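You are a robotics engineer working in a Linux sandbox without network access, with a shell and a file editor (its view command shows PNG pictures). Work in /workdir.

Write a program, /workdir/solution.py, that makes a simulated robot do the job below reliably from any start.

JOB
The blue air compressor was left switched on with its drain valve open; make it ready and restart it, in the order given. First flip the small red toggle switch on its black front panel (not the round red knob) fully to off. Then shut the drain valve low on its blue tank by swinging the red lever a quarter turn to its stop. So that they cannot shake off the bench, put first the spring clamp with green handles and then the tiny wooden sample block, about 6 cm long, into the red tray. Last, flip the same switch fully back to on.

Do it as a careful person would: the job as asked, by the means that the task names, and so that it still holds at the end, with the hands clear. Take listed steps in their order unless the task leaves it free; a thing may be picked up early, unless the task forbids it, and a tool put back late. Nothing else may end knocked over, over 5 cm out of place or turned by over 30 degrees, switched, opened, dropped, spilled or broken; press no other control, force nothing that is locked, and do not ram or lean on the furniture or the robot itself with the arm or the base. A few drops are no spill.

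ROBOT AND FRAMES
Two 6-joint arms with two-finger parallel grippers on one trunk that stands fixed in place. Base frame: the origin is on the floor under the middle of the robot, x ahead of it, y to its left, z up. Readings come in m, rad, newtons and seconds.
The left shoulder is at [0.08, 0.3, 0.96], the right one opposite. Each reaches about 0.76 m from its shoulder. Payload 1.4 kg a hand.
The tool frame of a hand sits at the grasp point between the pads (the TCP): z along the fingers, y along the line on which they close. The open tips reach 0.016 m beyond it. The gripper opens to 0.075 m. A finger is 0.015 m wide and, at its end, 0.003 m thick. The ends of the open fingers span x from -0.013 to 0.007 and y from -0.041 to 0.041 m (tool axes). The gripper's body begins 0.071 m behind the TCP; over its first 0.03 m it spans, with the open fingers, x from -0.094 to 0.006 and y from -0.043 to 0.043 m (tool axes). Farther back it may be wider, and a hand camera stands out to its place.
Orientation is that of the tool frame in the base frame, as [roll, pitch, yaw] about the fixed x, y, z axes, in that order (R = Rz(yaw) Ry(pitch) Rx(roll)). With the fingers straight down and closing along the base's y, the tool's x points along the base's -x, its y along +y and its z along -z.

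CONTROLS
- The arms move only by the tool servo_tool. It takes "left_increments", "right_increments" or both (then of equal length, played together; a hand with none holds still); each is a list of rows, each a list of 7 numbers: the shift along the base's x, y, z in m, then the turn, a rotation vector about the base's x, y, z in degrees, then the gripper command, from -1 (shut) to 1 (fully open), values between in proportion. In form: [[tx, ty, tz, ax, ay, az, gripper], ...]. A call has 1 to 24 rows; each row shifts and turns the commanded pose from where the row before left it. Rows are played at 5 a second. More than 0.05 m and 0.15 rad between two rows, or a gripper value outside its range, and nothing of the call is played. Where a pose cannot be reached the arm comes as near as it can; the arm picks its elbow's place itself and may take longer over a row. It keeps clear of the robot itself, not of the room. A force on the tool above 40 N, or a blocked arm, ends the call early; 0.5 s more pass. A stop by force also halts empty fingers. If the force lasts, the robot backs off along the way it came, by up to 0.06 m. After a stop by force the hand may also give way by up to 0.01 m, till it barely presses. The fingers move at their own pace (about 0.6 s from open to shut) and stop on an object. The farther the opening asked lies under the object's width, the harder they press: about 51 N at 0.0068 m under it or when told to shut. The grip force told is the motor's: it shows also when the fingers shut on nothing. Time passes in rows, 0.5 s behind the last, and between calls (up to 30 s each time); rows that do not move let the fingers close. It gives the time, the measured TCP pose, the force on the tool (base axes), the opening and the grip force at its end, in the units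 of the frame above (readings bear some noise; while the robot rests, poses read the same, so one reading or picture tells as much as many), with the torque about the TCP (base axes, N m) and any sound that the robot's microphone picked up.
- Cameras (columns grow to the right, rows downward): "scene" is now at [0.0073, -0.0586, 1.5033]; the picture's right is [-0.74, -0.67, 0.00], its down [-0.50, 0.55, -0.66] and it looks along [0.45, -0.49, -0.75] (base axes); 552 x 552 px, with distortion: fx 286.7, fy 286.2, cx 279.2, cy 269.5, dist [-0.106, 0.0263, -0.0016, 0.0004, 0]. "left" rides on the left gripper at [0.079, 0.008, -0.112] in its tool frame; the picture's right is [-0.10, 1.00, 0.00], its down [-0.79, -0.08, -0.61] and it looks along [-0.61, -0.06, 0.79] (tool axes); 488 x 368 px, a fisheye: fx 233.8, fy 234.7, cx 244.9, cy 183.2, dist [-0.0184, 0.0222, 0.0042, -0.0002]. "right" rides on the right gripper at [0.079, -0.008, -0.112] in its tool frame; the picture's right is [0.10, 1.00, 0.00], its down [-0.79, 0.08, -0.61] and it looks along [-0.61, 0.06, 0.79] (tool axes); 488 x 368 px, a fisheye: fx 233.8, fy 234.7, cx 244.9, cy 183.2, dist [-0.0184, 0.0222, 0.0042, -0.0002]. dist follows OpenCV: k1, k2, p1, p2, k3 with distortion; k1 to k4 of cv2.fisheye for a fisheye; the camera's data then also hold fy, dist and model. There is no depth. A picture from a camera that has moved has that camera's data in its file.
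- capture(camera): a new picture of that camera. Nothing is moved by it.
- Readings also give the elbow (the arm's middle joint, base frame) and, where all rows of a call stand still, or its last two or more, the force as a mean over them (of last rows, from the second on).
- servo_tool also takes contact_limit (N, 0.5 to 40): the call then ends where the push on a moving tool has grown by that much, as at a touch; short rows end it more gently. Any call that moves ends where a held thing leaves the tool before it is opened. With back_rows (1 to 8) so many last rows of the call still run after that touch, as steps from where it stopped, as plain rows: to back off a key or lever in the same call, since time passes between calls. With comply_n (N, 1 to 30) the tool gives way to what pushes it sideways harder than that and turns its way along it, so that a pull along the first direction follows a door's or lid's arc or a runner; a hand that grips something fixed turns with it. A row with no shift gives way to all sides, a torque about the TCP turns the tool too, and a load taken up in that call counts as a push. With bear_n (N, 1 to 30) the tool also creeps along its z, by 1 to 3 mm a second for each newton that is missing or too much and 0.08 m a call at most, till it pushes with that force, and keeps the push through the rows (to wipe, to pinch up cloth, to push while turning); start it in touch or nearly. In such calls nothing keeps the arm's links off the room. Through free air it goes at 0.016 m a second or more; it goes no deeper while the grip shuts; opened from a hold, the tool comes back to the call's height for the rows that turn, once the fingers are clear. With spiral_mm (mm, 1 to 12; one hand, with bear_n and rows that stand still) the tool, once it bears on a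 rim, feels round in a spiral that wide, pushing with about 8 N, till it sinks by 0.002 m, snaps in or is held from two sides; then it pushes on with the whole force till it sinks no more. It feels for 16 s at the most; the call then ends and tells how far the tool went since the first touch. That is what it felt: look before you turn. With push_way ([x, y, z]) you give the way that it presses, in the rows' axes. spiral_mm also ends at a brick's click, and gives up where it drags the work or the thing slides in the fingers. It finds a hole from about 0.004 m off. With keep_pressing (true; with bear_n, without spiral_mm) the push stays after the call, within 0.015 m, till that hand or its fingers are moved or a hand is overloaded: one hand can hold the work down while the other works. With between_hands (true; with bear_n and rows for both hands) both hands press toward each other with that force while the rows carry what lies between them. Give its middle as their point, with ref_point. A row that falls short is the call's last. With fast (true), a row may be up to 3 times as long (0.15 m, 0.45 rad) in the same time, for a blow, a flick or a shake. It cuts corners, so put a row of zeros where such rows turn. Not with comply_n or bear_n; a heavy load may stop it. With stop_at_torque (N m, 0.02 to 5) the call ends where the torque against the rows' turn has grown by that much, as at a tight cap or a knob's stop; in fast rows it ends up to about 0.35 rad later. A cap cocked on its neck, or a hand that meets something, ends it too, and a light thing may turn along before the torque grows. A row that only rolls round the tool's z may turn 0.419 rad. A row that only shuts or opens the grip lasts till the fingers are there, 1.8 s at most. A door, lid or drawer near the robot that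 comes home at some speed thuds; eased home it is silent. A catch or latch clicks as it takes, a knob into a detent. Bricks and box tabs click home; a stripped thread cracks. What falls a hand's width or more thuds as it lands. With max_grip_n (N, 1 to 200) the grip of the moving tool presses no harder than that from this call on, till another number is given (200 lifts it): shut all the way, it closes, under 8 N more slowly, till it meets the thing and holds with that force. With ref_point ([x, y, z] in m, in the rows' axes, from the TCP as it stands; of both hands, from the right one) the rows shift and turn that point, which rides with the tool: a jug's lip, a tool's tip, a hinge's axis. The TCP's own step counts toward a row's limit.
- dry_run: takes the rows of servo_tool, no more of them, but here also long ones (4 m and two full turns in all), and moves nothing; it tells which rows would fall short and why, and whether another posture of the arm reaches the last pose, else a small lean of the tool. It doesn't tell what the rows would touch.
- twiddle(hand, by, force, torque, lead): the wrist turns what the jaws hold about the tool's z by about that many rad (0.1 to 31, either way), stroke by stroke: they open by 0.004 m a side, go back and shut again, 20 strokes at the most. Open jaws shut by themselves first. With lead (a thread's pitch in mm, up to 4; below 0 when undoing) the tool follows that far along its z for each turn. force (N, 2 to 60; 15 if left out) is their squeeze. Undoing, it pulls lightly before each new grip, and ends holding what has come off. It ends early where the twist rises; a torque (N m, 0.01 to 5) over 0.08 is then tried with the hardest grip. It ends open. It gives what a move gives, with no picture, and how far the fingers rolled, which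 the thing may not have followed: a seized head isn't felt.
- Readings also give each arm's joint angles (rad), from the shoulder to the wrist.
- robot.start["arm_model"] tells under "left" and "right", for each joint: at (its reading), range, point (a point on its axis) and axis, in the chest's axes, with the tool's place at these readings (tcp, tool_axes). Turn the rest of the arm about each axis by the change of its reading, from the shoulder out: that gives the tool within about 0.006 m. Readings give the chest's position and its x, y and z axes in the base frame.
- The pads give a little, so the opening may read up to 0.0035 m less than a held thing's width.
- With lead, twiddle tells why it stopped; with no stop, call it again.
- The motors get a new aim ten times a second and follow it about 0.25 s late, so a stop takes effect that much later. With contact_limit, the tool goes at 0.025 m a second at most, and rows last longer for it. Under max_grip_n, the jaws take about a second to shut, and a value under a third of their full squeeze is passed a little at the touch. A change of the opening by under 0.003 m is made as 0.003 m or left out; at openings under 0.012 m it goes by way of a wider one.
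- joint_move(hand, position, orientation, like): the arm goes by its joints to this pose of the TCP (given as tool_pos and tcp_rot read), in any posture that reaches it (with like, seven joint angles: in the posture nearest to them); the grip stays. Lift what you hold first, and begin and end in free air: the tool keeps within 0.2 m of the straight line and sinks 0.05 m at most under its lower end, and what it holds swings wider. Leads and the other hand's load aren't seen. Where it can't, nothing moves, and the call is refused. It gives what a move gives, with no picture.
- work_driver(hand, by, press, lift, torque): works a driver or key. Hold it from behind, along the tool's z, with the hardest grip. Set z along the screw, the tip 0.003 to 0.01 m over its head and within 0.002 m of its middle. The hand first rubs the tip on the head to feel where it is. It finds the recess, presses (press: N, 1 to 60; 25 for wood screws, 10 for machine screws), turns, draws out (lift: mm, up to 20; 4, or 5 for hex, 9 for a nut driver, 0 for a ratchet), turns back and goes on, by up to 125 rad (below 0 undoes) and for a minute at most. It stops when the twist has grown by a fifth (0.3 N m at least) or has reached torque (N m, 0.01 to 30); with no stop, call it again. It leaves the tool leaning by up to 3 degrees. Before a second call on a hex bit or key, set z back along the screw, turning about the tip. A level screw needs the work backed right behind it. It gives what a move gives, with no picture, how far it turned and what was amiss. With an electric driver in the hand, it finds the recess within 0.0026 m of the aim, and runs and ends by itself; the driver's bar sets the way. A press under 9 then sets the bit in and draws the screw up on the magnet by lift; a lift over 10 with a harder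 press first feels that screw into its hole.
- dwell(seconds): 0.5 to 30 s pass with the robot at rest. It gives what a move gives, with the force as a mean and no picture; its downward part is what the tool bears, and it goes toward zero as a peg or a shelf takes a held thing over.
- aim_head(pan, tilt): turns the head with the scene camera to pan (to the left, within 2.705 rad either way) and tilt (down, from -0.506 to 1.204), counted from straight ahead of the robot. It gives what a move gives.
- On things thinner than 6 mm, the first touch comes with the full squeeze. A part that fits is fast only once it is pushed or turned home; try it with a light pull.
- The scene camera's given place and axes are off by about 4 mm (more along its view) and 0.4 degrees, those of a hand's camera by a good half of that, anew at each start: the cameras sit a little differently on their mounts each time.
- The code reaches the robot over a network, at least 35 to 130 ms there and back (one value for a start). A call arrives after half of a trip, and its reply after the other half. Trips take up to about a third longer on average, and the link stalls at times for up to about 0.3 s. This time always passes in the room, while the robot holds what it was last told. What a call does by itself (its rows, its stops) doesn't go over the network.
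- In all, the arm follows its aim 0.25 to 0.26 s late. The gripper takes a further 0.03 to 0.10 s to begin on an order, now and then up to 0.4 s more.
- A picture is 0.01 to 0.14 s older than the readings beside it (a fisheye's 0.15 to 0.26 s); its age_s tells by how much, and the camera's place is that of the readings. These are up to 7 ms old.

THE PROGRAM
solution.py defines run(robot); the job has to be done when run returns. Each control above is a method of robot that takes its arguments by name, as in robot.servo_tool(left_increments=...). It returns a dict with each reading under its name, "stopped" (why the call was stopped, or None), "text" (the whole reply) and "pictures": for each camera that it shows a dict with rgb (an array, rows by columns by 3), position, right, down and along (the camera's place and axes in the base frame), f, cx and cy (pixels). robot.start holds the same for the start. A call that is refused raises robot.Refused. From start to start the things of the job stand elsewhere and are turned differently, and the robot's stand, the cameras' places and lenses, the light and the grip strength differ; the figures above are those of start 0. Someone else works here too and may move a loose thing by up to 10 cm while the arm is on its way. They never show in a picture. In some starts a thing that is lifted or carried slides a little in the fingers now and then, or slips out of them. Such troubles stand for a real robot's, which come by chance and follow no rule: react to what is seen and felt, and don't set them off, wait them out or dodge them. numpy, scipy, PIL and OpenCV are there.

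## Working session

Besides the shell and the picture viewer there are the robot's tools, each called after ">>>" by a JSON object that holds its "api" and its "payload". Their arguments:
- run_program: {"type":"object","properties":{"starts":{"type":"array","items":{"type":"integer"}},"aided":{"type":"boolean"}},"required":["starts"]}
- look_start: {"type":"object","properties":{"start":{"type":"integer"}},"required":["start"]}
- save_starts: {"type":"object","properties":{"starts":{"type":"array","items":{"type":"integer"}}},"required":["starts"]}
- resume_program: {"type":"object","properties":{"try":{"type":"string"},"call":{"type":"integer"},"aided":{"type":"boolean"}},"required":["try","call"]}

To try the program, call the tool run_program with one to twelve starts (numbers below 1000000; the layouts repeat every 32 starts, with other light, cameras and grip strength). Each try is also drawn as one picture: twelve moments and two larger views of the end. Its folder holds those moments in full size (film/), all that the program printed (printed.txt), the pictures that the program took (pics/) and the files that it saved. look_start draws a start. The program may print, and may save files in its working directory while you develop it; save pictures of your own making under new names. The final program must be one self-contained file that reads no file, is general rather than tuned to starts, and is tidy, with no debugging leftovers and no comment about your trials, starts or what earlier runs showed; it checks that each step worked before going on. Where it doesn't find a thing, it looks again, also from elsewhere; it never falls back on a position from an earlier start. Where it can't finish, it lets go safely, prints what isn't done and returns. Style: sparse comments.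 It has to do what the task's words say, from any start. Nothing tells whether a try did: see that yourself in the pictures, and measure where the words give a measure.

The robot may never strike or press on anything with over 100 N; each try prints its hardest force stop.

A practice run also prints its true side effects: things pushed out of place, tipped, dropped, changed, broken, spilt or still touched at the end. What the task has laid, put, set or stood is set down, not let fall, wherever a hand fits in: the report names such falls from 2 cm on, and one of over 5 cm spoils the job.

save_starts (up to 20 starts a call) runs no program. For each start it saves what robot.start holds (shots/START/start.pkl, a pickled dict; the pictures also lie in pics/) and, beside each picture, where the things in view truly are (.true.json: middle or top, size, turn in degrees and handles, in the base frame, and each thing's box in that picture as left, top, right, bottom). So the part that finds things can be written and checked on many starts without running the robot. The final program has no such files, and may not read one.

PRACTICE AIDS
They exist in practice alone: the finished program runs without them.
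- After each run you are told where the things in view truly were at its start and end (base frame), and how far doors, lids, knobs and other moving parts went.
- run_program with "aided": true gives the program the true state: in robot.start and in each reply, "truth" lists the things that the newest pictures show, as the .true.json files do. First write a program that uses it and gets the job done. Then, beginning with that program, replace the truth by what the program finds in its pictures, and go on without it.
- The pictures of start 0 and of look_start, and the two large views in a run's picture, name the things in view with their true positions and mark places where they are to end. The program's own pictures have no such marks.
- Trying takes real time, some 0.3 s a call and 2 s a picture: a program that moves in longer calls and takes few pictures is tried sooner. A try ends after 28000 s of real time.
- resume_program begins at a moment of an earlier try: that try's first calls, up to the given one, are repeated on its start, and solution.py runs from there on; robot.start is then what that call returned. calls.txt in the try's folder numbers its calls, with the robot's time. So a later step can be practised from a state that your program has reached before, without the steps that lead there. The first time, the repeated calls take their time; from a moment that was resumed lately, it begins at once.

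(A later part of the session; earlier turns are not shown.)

```bash
cd /workdir && ls && wc -l dev/parts/* && cat dev/build.py
```

```text
dev
pics
runs
shots
solution.py
start0
   16 dev/parts/00_head.py
   75 dev/parts/10_kin.py
  133 dev/parts/20_shapes.py
  316 dev/parts/30_vision.py
   79 dev/parts/40_room.py
  231 dev/parts/50_arm.py
  257 dev/parts/60_world.py
  140 dev/parts/70_controls.py
  343 dev/parts/80_carry.py
   27 dev/parts/90_run.py
 1617 total
import sys,glob,re
src=''.join(open(f).read() for f in sorted(glob.glob('/workdir/dev/parts/*.py')))
if sys.argv[1:]==['final']:
    src=''.join(l for l in src.splitlines(True) if not l.rstrip().endswith('# dev'))
else:
    src+=open('/workdir/dev/harness.py').read()
    for f in sys.argv[1:]: src+='\n\n'+open(f).read()
    src+='\n\nrun = spied(run)\n'
open('/workdir/solution.py','w').write(src); compile(src,'solution.py','exec'); print(len(src.splitlines()),'lines')
```

```bash
cd /workdir && cat dev/parts/00_head* dev/parts/10_kin* dev/parts/20_shapes*
```

```text
"""Switch the compressor off, shut its drain valve, clear clamp and block into the tray, switch it on."""
import copy
import itertools
from typing import NamedTuple

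import cv2
import numpy as np
from scipy.optimize import least_squares
from scipy.spatial import ConvexHull
from scipy.spatial.transform import Rotation

UP = np.array([0.0, 0.0, 1.0])
DEG = np.pi / 180
BENCH = 0.88


def rot(axis, angle):
    """Rotation matrices about a base axis (0, 1, 2) for an array of angles."""
    angle = np.asarray(angle, float)
    c, s = np.cos(angle), np.sin(angle)
    i, j = (axis + 1) % 3, (axis + 2) % 3
    R = np.zeros(angle.shape + (3, 3))
    R[..., axis, axis] = 1
    R[..., i, i], R[..., i, j], R[..., j, i], R[..., j, j] = c, -s, s, c
    return R


def apply(R, v):
    return np.einsum('...ij,...j->...i', R, v)


def wrap(a, period=2 * np.pi):
    return (a + period / 2) % period - period / 2


LEVEL = rot(1, np.pi / 2)


def tool_rot(yaw, pitch, roll=0.0):
    """Fingers along `yaw`, `pitch` below the horizon; at roll 0 the camera is under them."""
    return rot(2, yaw) @ rot(1, pitch) @ LEVEL @ rot(2, roll)


class Chain:
    """Closed-form kinematics. Angles: pan, shoulder, elbow, wrist pitch, wrist yaw, roll."""

    def __init__(self, model, chest):
        moving = [i for i, (lo, hi) in enumerate(model['range']) if hi > lo]
        point = np.array(model['point'])[moving] + chest
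        axis = np.array(model['axis'])[moving]
        tcp, R = np.array(model['tcp']) + chest, np.array(model['tool_axes']).T
        wrist = point[5] + axis[5] * ((point[4] - point[5]) @ axis[5])
        self.base = np.r_[point[0, :2], point[1, 2]]
        self.links = np.linalg.norm(np.diff([self.base, *point[1:4], wrist], axis=0), axis=1)
        self.offset = R.T @ (tcp - wrist)
        q = self.ik(tcp, R)[0]
        side = rot(2, q[0])[:, 1]
        own = [UP, side, side, side, (rot(2, q[0]) @ rot(1, q[1:4].sum()))[:, 0], R[:, 2]]
        sign = np.sign((axis * own).sum(1))
        span = np.array(model['range'])[moving] - np.array(model['at'])[moving][:, None]
        self.low, self.high = np.sort(q[:, None] + sign[:, None] * span, axis=1).T
        self.low[2] = 0.0

    def ik(self, p, R):
        """Joint angles, and how far the pose lies beyond the stretched arm."""
        a1, a2, a3, a4 = self.links
        w = p - apply(R, self.offset) - self.base
        pan = np.arctan2(w[..., 1], w[..., 0])
        M = rot(2, -pan) @ R
        lean = np.arctan2(M[..., 0, 2], M[..., 2, 2]) % (2 * np.pi)
        yaw = -np.arcsin(np.clip(M[..., 1, 2], -1, 1))
        roll = np.arctan2(M[..., 1, 0], M[..., 1, 1])
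        r = np.hypot(w[..., 0], w[..., 1]) - a1 - a4 * np.sin(lean)
        h = w[..., 2] - a4 * np.cos(lean)
        d = np.hypot(r, h)
        elbow = np.arccos(np.clip((d * d - a2 * a2 - a3 * a3) / (2 * a2 * a3), -1, 1))
        shoulder = np.arctan2(r, h) - np.arctan2(a3 * np.sin(elbow), a2 + a3 * np.cos(elbow))
        return np.stack([pan, shoulder, elbow, lean - shoulder - elbow, yaw, roll], -1), d - a2 - a3

    def joints(self, q):
        """Places of shoulder, elbow and the two wrist joints."""
        lean = np.cumsum(q[..., 1:4], -1)
        r = self.links[0] + np.cumsum(self.links[1:] * np.sin(lean), -1)
        h = np.cumsum(self.links[1:] * np.cos(lean), -1)
        r = np.concatenate([np.full_like(r[..., :1], self.links[0]), r], -1)
        h = np.concatenate([np.zeros_like(h[..., :1]), h], -1)
        return self.base + np.stack([r * np.cos(q[..., :1]), r * np.sin(q[..., :1]), h], -1)

    def fk(self, q):
        R = rot(2, q[..., 0]) @ rot(1, q[..., 1:4].sum(-1)) @ rot(0, q[..., 4]) @ rot(2, q[..., 5])
        return self.joints(q)[..., 3, :] + apply(R, self.offset), R


# Shapes: lists of (colour channel, corners of a convex part), nearest part first. Heights count from the bench top.

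def box(x, y, z):
    return np.array(list(itertools.product(x, y, z)), float)


def prism(outline, heights):
    return np.array([(x, y, z) for x, y in outline for z in heights], float)


def ring(x, y, z, radius, n=20):
    t = np.arange(n) * 2 * np.pi / n
    return np.stack([np.full(n, x), y + radius * np.cos(t), z + radius * np.sin(t)], -1)


def rounded(hx, hy, radius):
    return [(sx * (hx - radius + radius * np.cos(t)), sy * (hy - radius + radius * np.sin(t)))
            for sx in (-1, 1) for sy in (-1, 1) for t in np.linspace(0, np.pi / 2, 4)]


def placed(points, pose):
    return points @ rot(2, pose[2]).T + [pose[0], pose[1], BENCH]


def shifted(p, R, old, new):
    """A hand pose that keeps its place to a thing which goes from one pose to another."""
    turn = rot(2, new[2] - old[2])
    return apply(turn, p - [*old[:2], 0]) + [*new[:2], 0], turn @ R


# The compressor's frame lies under the middle of its panel, x into it. The switch's angle counts upward,
# the lever's from shut (pointing right) to open (upright).
SWITCH_PIVOT = np.array([0.0, -0.09, 0.178])
VALVE_PIVOT = np.array([-0.0077, -0.06, 0.052])
SWITCH_THROW = 24 * DEG
PADDLE = box((-0.0258, -0.0015), (-0.0066, 0.0066), (-0.0028, 0.0028))
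LEVER = box((-0.0034, 0.0034), (-0.044, 0.0055), (-0.0066, 0.0066))
KNOB = np.vstack([ring(0, 0, 0.178, 0.0173), ring(-0.0095, 0, 0.178, 0.0173),
                  box((-0.02,), (0,), (-0.017, 0.017)) @ rot(0, 45 * DEG).T + [0, 0, 0.178]])
GAUGES = [ring(-0.0104, y, 0.2404, 0.02) for y in (-0.06, 0.06)]
HOUSING = np.array([(x, y, z + 0.2153) for x, less in ((0.0048, 0.0045), (0.0093, 0), (0.146, 0))
                    for y, z in rounded(0.1276 - less, 0.0631 - less, 0.012 - less)])
TANK_X, TANK_Z, TANK_R, TANK_HALF, TANK_CAP = 0.08, 0.094, 0.065, 0.118, 0.053
TANK = np.array([(TANK_X + TANK_R * np.cos(b) * np.cos(a), side * (TANK_HALF + TANK_CAP * np.sin(b)),
                  TANK_Z + TANK_R * np.cos(b) * np.sin(a))
                 for side in (-1, 1) for b in np.linspace(0, 1.45, 7) for a in np.arange(32) * np.pi / 16])


def compressor_shape(switch, lever):
    return [('red', PADDLE @ rot(1, switch).T + SWITCH_PIVOT), ('red', LEVER @ rot(0, -lever).T + VALVE_PIVOT),
            ('red', KNOB), ('bright', GAUGES[0]), ('bright', GAUGES[1]), ('black', HOUSING), ('blue', TANK)]


class Grip(NamedTuple):
    middle: tuple
    heading: float
    width: float
    dislike: float = 0.0
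    tilts: tuple = (0.0, -11 * DEG, 11 * DEG)


class Thing(NamedTuple):
    name: str
    shape: list
    known_by: int  # how many of its parts have edges that can be relied on
    period: float  # the turn after which it looks the same
    pixel: float  # how finely it is searched for
    grips: tuple = ()
    tip: tuple = ()  # slope, roll and rise of a thing that leans on another
    upright: tuple = ()  # that thing as it would lie on its own

    def level(self):
        return self.upright or self

    def tipped(self, tip):
        if not len(tip):
            return self
        shape = [(channel, corners @ tipping(tip).T + tip[2] * UP) for channel, corners in self.level().shape]
        return self._replace(shape=shape, tip=tuple(tip), upright=self.level())

    def corners(self):
        return np.vstack([corners for _, corners in self.shape])


def tipping(tip):
    return rot(1, tip[0]) @ rot(0, tip[1])


TRAY_HALF, TRAY_FLOOR_HALF, TRAY_TOP, TRAY_FLOOR = (0.1244, 0.0893), (0.1188, 0.084), 0.0605, 0.004
TRAY = Thing('tray', [('rosy', np.vstack([prism(rounded(*TRAY_HALF, 0.016), (TRAY_TOP - 0.004, TRAY_TOP)),
                                          prism(rounded(*TRAY_FLOOR_HALF, 0.012), (0.0015,))]))], 1, np.pi, 0.006)
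TIMBER = Thing('timber', [('brown', box((-0.08, 0.08), (-0.019, 0.019), (0, 0.089)))], 1, np.pi, 0.005)

# The clamp's frame lies at its pivot, x toward the jaws. It is taken by the head or by one handle, so that it stays shut.
HEAD = prism([(x, s * y) for x, y in ((-0.001, 0.019), (0.037, 0.022), (0.062, 0.008)) for s in (-1, 1)], (0.001, 0.019))
HANDLE = prism([(0, 0.010), (0, 0.020), (-0.086, 0.035), (-0.085, 0.043)], (0.002, 0.018))
CLAMP = Thing('clamp', [('dark', HEAD), ('green', HANDLE), ('green', HANDLE * [1, -1, 1])], 3, 2 * np.pi, 0.004,
              (Grip((0.013, 0, 0.01), 0.0, 0.041),
               *(Grip((-0.047, s * 0.028, 0.01), -s * 15.5 * DEG, 0.009, 1.5, (0.0,)) for s in (-1, 1))))
CLAMP_ON_EDGE = CLAMP._replace(
    shape=[(channel, corners - [0.002, -0.01, 0]) for channel, corners in CLAMP.tipped((9.8 * DEG, np.pi / 2, 0.028)).shape],
    grips=(Grip((0.016, 0, 0.026), 0.0, 0.019), Grip((-0.035, 0, 0.055), 0.0, 0.016)))


def block(length, width, height):
    top = box((-length / 2, length / 2), (-width / 2, width / 2), (height,))
    z = max(height - 0.023, 0.01)
    return Thing('block', [('pale', top), ('shade', np.vstack([top, top * [1, 1, 0]]))], 1, np.pi, 0.003,
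                 (Grip((0, 0, z), 0.0, width), Grip((0, 0, z), np.pi / 2, length),
                  *(Grip((s * length / 4, 0, z), 0.0, width, 1.0) for s in (-1, 1))))


def leaning(slope, roll):
    return CLAMP.tipped((slope * DEG, roll * DEG, -CLAMP.tipped((slope * DEG, roll * DEG, 0)).corners()[:, 2].min()))


# After a fall the clamp may stand on its edge, lean on the tray or lie on its rim, and the block may lie on any face.
FORMS = {'clamp': [CLAMP, CLAMP_ON_EDGE, leaning(25, 0), leaning(-25, 0), leaning(0, 40), leaning(0, -40),
                   CLAMP.tipped((0, 0, TRAY_TOP))],
         'block': [block(0.059, 0.0295, 0.0175), block(0.059, 0.0175, 0.0295), block(0.0295, 0.0175, 0.059)]}

TIP = np.array([0.0, 0.0, 0.016])


def hand_parts(opening):
    """Convex parts of a hand in its tool frame: two fingers, body, motor, camera, camera bracket."""
    stations = ((0.016, -0.010, 0.003), (-0.005, -0.022, 0.006), (-0.055, -0.08, 0.022), (-0.085, -0.08, 0.022))
    finger = np.vstack([box((back, 0.007), (opening / 2, opening / 2 + thick), (z,)) for z, back, thick in stations])
    return [finger, finger * [1, -1, 1], box((-0.094, 0.006), (-0.045, 0.045), (-0.1, -0.071)),
            box((-0.072, -0.016), (-0.028, 0.028), (-0.18, -0.1)), box((0.074, 0.102), (-0.018, 0.018), (-0.138, -0.11)),
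            box((-0.016, 0.074), (-0.008, 0.008), (-0.13, -0.12))]
```

```bash
cd /workdir && cat dev/parts/30_vision*
```

```text
# Vision: shapes are laid over a picture and moved until their outlines sit on colour edges.

class View:
    """A picture with its camera. `hidden` marks the pixels that cannot show the bench."""

    def __init__(self, picture):
        self.rgb = picture['rgb']
        self.p = np.array(picture['position'], float)
        self.R = Rotation.from_matrix(np.array([picture[k] for k in ('right', 'down', 'along')]).T).as_matrix()
        self.f, self.c = np.array([picture['f'], picture['fy']]), np.array([picture['cx'], picture['cy']])
        self.k, self.fisheye = np.array(picture['dist'], float), picture['model'] == 'fisheye'
        self.hidden = np.zeros(self.rgb.shape[:2], np.uint8)
        self.maps = colour_maps(self.rgb)
        if self.fisheye:
            v, u = np.indices(self.hidden.shape)
            radius = np.hypot(u - self.c[0], v - self.c[1]).astype(int)
            lit = np.bincount(radius.ravel(), self.rgb.max(2).ravel()) / np.maximum(np.bincount(radius.ravel()), 1)
            self.hidden[radius > np.nonzero(lit > 25)[0].max(initial=0) - 10] = 1

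    def project(self, points):
        Q, k = (points - self.p) @ self.R, self.k
        if self.fisheye:
            r = np.hypot(Q[..., 0], Q[..., 1]) + 1e-12
            t = np.minimum(np.arctan2(r, Q[..., 2]), 1.7)
            return Q[..., :2] * (t * np.polyval([*k[::-1], 1], t * t) / r)[..., None] * self.f + self.c
        x, y = np.moveaxis(Q[..., :2] / np.maximum(Q[..., 2:], 1e-3), -1, 0)
        r2 = np.minimum(x * x + y * y, 4.0)
        g = 1 + r2 * (k[0] + r2 * (k[1] + r2 * k[4]))
        return np.stack([x * g + 2 * k[2] * x * y + k[3] * (r2 + 2 * x * x),
                         y * g + k[2] * (r2 + 2 * y * y) + 2 * k[3] * x * y], -1) * self.f + self.c

    def moved(self, p, R):
        view = copy.copy(self)
        view.p, view.R = p, R
        return view

    def cover(self, mask, points, margin):
        uv = np.clip(self.project(points), -3000, 3000).astype(np.int32)
        hull = cv2.convexHull(uv)
        cv2.fillConvexPoly(mask, hull, 1)
        cv2.polylines(mask, [hull], True, 1, 2 * margin + 1)

    def without(self, parts, margin):
        """The same view with these convex parts hidden."""
        view = copy.copy(self)
        view.hidden = self.hidden.copy()
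        for corners in parts:
            view.cover(view.hidden, corners, margin)
        return view

    def onto_level(self, points, z):
        ray = points - self.p
        return (self.p + ray * ((z - self.p[2]) / np.minimum(ray[..., 2], -1e-6))[..., None])[..., :2]


def colour_maps(rgb):
    """Channels scaled so that a step of 1 is a clear edge of the thing they are named for."""
    r, g, b = np.moveaxis(cv2.GaussianBlur(rgb.astype(np.float32), (0, 0), 0.7), -1, 0)
    total = r + g + b + 30
    light = np.log(total)
    return {'red': np.clip(np.minimum(r - 2 * g + b, r - b) / total, 0, None) / 0.11,
            'rosy': np.clip((r - g) / (np.ptp([r, g, b], axis=0) + 40), 0, None) / 0.22,
            'green': np.clip(np.minimum(g - r, g - b) / total + 0.06, 0, None) / 0.06,
            'blue': np.clip(np.minimum(b - r, 2 * (g - r)) / total + 0.04, 0, None) / 0.12,
            'bright': light / 0.5, 'shade': -light / 0.2, 'dark': -np.log(r + 15) / 0.25,
            'pale': np.log((b + 10) / (r + 10) ** 0.7) / 0.1, 'glare': (b > 240).astype(np.float32),
            'brown': np.log((r + 10) / (g + 10)) / 0.05, 'black': -np.log(np.maximum(r, b) + 15) / 0.3}


def sample(image, uv, outside=0.0):
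    flat = uv.reshape(-1, uv.shape[-2], 2).astype(np.float32)
    return cv2.remap(image, flat[..., 0], flat[..., 1], cv2.INTER_LINEAR, borderValue=outside).reshape(uv.shape[:-1])


def inside(polygon, points):
    edge = np.roll(polygon, -1, 0) - polygon
    rel = points[:, None] - polygon
    return (edge[:, 0] * rel[..., 1] - edge[:, 1] * rel[..., 0] > 0).all(1)


def facing(rays, down):
    """Axes (right, down, along) of a pinhole camera that looks into the middle of these rays."""
    along = (rays / np.linalg.norm(rays, axis=1, keepdims=True)).sum(0)
    right = np.cross(down, along)
    axes = np.stack([right, np.cross(along, right), along], -1)
    return axes / np.linalg.norm(axes, axis=0)


def flattened(rays, axes):
    rays = rays @ axes
    return rays[:, :2] / np.maximum(rays[:, 2:], 1e-3)


class Outline:
    """Points along the silhouettes of a shape's parts, each a mix of two corners."""

    def __init__(self, view, shape, step):
        corners = np.vstack([c for _, c in shape])
        rays, uv = corners - view.p, view.project(corners)
        pieces, fronts, first = [], [], 0
        for part, (channel, own) in enumerate(shape):
            axes = facing(own - view.p, view.R[:, 1])
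            a = first + cv2.convexHull(flattened(own - view.p, axes).astype(np.float32), returnPoints=False)[:, 0]
            b, first = np.roll(a, -1), first + len(own)
            ends = np.r_[0, np.cumsum(np.linalg.norm(uv[a] - uv[b], axis=1) + 1e-6)]
            n = int(np.clip(ends[-1] / step, 12, 120))
            at = (np.arange(n) + 0.5) * ends[-1] / n
            k = np.searchsorted(ends, at) - 1
            t = (at - ends[k]) / np.diff(ends)[k]
            points = rays[a[k]] + t[:, None] * (rays[b[k]] - rays[a[k]])
            points += 0.02 * (points - rays[a].mean(0)) * (1 if channel != 'shade' else -1)
            keep = np.full(n, channel is not None)
            for front, its_axes in fronts:
                keep &= ~inside(front, flattened(points, its_axes))
            fronts.append((flattened(rays[a], axes), axes))
            pieces.append((np.full(n, part)[keep], a[k][keep], b[k][keep], t[keep]))
        self.part, self.a, self.b, self.t = map(np.concatenate, zip(*pieces))
        self.channels = [channel for channel, _ in shape]

    def points(self, shape, ahead=0.0):
        corners = np.vstack([c for _, c in shape])
        return corners[self.a] + (self.t + ahead)[:, None] * (corners[self.b] - corners[self.a])

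    def drawn(self, shape, project):
        """Places and outward normals."""
        uv = project(self.points(shape))
        d = project(self.points(shape, 0.01)) - uv
        return uv, np.stack([d[:, 1], -d[:, 0]], -1) / (np.linalg.norm(d, axis=1, keepdims=True) + 1e-12)

    def read(self, maps, uv):
        """Each point's own channel at uv (points, n, 2)."""
        values = np.zeros(uv.shape[:-1], np.float32)
        for part in np.unique(self.part):
            values[self.part == part] = sample(maps[self.channels[part]], uv[self.part == part])
        return values

    def contrast(self, maps, hidden, uv, normal, gap):
        """How clear the edge is (-1 to 1) and whether it is in sight, at uv (points, n, 2)."""
        inner, outer = uv - gap * normal[:, None], uv + gap * normal[:, None]
        seen = sample(hidden.astype(np.float32), uv, 1.0) < 0.01
        return np.clip(self.read(maps, inner) - self.read(maps, outer), -1, 1) * seen, seen


def at_pose(shape, pose):
    return [(channel, placed(corners, pose)) for channel, corners in shape]


def blurred(maps, shape, sigma):
    return {c: cv2.GaussianBlur(maps[c], (0, 0), sigma) for c, _ in shape if c}


def grid(reach, step):
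    line = np.arange(-int(reach / step), int(reach / step) + 1) * step
    return np.stack(np.meshgrid(line, line), -1).reshape(-1, 2).astype(float)


def match(view, shape):
    """Per part: the mean clearness of its outline in sight, and the share of the outline that is in sight."""
    outline = Outline(view, shape, 3)
    uv, normal = outline.drawn(shape, view.project)
    value, seen = outline.contrast(view.maps, view.hidden, uv[:, None], normal, 2.0)
    total, count, sight = (np.bincount(outline.part, w, len(shape)) for w in (value[:, 0], None, seen[:, 0]))
    return total / np.maximum(sight, 1), sight / np.maximum(count, 1)


def likeness(view, shape, least_sight, in_glare=0.0):
    """How well a shape fits all round: half its outline's mean clearness, half that of the worst stretch."""
    outline = Outline(view, shape, 1.5)
    uv, normal = outline.drawn(shape, view.project)
    slack = 0.0012 * view.f[0] / np.linalg.norm(shape[0][1].mean(0) - view.p)
    probes = uv[:, None] + np.linspace(-slack, slack, 5)[:, None] * normal[:, None]
    value, seen = outline.contrast(view.maps, view.hidden, probes, normal, 2.0)
    seen = seen.all(1)
    if seen.mean() < least_sight:
        return 0.0
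    value = np.where(sample(view.maps['glare'], uv - 2 * normal) > 0.5, np.maximum(value.max(1), in_glare), value.max(1))[seen]
    window = np.ones(len(value) * len(shape) // 7 + 1)
    return (value.mean() + np.convolve(np.tile(value, 2), window / len(window), 'valid').min()) / 2


def refine(model, x, mean, sigma, reaches=(7, 5, 3, 2)):
    """Fits x to the edges nearby; model(x) gives (view, shape), and x has a prior (mean, sigma)."""
    x, mean, sigma = (np.array(v, float) for v in (x, mean, sigma))
    for reach in reaches:
        view, shape = model(x)
        outline = Outline(view, shape, 3)
        uv, normal = outline.drawn(shape, view.project)
        along = np.arange(-reach, reach + 0.1, 0.5)
        probes = uv[:, None] + along[:, None] * normal[:, None]
        drop = outline.read(view.maps, probes - normal[:, None]) - outline.read(view.maps, probes + normal[:, None])
        best = np.clip((drop * np.exp(-0.5 * (along / reach) ** 2)).argmax(1), 1, len(along) - 2)
        before, peak, after = (drop[np.arange(len(uv)), best + i] for i in (-1, 0, 1))
        offset = along[best] + np.clip(0.25 * (before - after) / np.minimum(before - 2 * peak + after, -1e-6), -0.5, 0.5)
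        weight = np.clip(peak / 0.5 - 0.3, 0, 1) * (sample(view.hidden.astype(np.float32), probes, 1.0).max(1) < 0.01)
        J = np.zeros((len(uv), len(x)))
        for i, nudge in enumerate(np.eye(len(x)) * 1e-4):
            moved_view, moved = model(x + nudge)
            J[:, i] = ((moved_view.project(outline.points(moved)) - uv) * normal).sum(1) / 1e-4
        step = np.zeros(len(x))
        for scale in (reach, reach / 2, reach / 3, reach / 3):
            w = weight * 0.2 / (1 + ((offset - J @ step) / scale) ** 2) ** 2
            step = np.linalg.solve(J.T @ (w[:, None] * J) + np.diag(sigma ** -2), J.T @ (w * offset) + (mean - x) / sigma ** 2)
        x = x + step
    return x


def search(view, shape, centre, reach, yaws, cell=0.09, pixel=0.003, keep=3):
    """Likely poses (x, y, yaw) of a shape on the bench within `reach` of `centre`, best first."""
    corners = np.vstack([c for _, c in shape])
    level = BENCH + corners[:, 2].mean()
    n = int((reach + cell + 2 * np.abs(corners[:, :2]).max()) / pixel)
    floor = grid(n, 1) * pixel + centre
    source = view.project(np.c_[floor, np.full(len(floor), level)]).reshape(2 * n + 1, -1, 2)
    maps = blurred({c: sample(view.maps[c], source) for c, _ in shape if c}, shape, 0.8)
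    hidden = sample(view.hidden.astype(np.float32), source, 1.0)
    tiles = 2 * int(np.ceil(reach / (2 * cell) - 0.5)) + 1
    shifts, found = grid(reach / tiles / pixel + 0.5, 1), []
    for middle in centre + grid(tiles // 2, 1) * 2 * reach / tiles:
        for yaw in yaws:
            posed = at_pose(shape, (*middle, yaw))
            outline = Outline(view, posed, 0.008 * view.f[0] / np.linalg.norm(np.r_[middle, level] - view.p))
            uv, normal = outline.drawn(posed, lambda P: (view.onto_level(P, level) - centre) / pixel + n)
            value, seen = outline.contrast(maps, hidden, uv[:, None] + shifts, -normal, 1.3)
            score = value.sum(0) / np.maximum(seen.sum(0), 0.8 * len(uv))
            found.append((score.max(), (*(middle + shifts[score.argmax()] * pixel), yaw)))
    poses = []
    for _, pose in sorted(found, reverse=True):
        if len(poses) < keep and all(np.hypot(pose[0] - p[0], pose[1] - p[1]) > 0.02 or
                                     abs(wrap(pose[2] - p[2])) > 0.6 for p in poses):
            poses.append(np.array(pose))
    return poses


def align(views, error, doubt, shape):
    """The joint error with which a shape of known place roughly covers its image; views(error) gives the View."""
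    view, shifts, best = views(error), grid(54, 3), (-np.inf,)
    maps = blurred(view.maps, shape, 2.0)
    for roll, ahead in itertools.product((-4 * DEG, 0, 4 * DEG), (-0.015, 0, 0.015)):
        trial = view.moved(view.p + ahead * view.R[:, 2], view.R @ rot(2, roll))
        outline = Outline(trial, shape, 5)
        uv, normal = outline.drawn(shape, trial.project)
        value = outline.contrast(maps, view.hidden, uv[:, None] + shifts, normal, 3.0)[0]
        k = value.mean(0).argmax()
        if value[:, k].mean() > best[0]:
            clear = value[:, k] > 0.3
            best = value[:, k].mean(), outline.points(shape)[clear], uv[clear] + shifts[k]
    _, points, uv = best
    return least_squares(lambda x: np.r_[0.1 * (views(x).project(points) - uv).ravel(), (x - error) / doubt],
                         error, x_scale=0.01).x


def redness(view, shape, part):
    """Sum over a part's image of how far it is red rather than not."""
    mask = np.zeros_like(view.hidden)
    view.cover(mask, shape[part][1], 0)
    return (np.minimum(view.maps['red'][(mask > 0) & (view.hidden == 0)], 1) - 0.5).sum()


def woody(view, corners, brightness, most_red):
    """Whether what these corners enclose is mostly of the colour of wood, and so bright against the picture."""
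    mask = np.zeros_like(view.hidden)
    view.cover(mask, (3 * corners + corners.mean(0)) / 4, 0)
    face = (mask > 0) & (view.hidden == 0)
    r, g, b = view.rgb[face].T.astype(float)
    bright = r + g + b > brightness * np.percentile(view.rgb[::4, ::4].sum(2)[view.hidden[::4, ::4] == 0], 75)
    return (bright & (r > 0.92 * np.maximum(g, b)) & (view.maps['red'][face] < most_red)).sum() > 0.7 * face.sum() + 4


def rating(view, thing, pose, floor=0.0):
    shape = [(channel, corners + floor * UP) for channel, corners in at_pose(thing.shape, pose)]
    if thing.name != 'block':
        return likeness(view, shape, 0.25 if thing is TRAY and view.fisheye else 0.55)
    (_, top), (_, body) = shape
    if not (woody(view, top, 0.6, 0.5) and woody(view, body, 0.2, np.inf)):
        return 0.0
    # Where glare drowns the edges of the top, the shaded sides have to tell.
    return likeness(view, shape[:1], 0.55, 0.8 * match(view, shape)[0][1])


def candidates(view, thing, centre, reach, cell):
    yaws = np.arange(0, thing.period, 10 * DEG)
    return [pose for n in sorted({thing.known_by, len(thing.shape)})
            for pose in search(view, thing.shape[:n], centre, reach, yaws, cell, thing.pixel, 8 if reach > 0.2 else 5)]


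def fitted(view, shape, pose):
    return refine(lambda x: (view, at_pose(shape, x)), pose, pose, (0.05, 0.05, 0.5), (4, 3, 2, 2))


def bench_edge(view, pose):
    """Where the bench ends in front of the compressor, in its frame: at the first long step from light to dark."""
    ahead = np.arange(-0.25, -0.7, -0.004)
    uv = view.project(placed(box(ahead, np.arange(-0.45, 0.45, 0.01), (0,)), pose)).reshape(len(ahead), -1, 2)
    light, seen = sample(view.maps['bright'], uv), sample(view.hidden.astype(np.float32), uv, 1.0) < 0.01
    seen = seen[:-3] & seen[3:]
    drop = (np.clip(light[:-3] - light[3:], -0.25, 0.25) * seen).sum(1) / np.maximum(seen.sum(1), 20)
    return min(ahead[:-3][drop > 0.16][:1], default=-0.7) - 0.015


def find_compressor(view, shape):
    """Its pose, looked for around the bluest spots of the picture, or None."""
    floor = grid(1.2, 0.02)
    blue = cv2.GaussianBlur(np.minimum(view.maps['blue'], 1) * (view.hidden == 0), (0, 0), 5)
    blue = sample(blue, view.project(np.c_[floor, np.full(len(floor), BENCH + TANK_Z)]))
    for _ in range(4):
        seed = floor[blue.argmax()]
        blue[np.linalg.norm(floor - seed, axis=1) < 0.2] = 0
        yaws = np.arctan2(seed[1], seed[0]) + np.arange(-56, 57, 8) * DEG
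        poses = search(view, shape, seed * (1 - 0.08 / max(np.hypot(*seed), 0.1)), 0.13, yaws, 0.05, 0.005, 3)
        for pose in (fitted(view, shape, pose) for pose in poses):
            clear, sight = match(view, at_pose(shape, pose))
            if clear @ sight > 4.3:
                return pose
    return None
```

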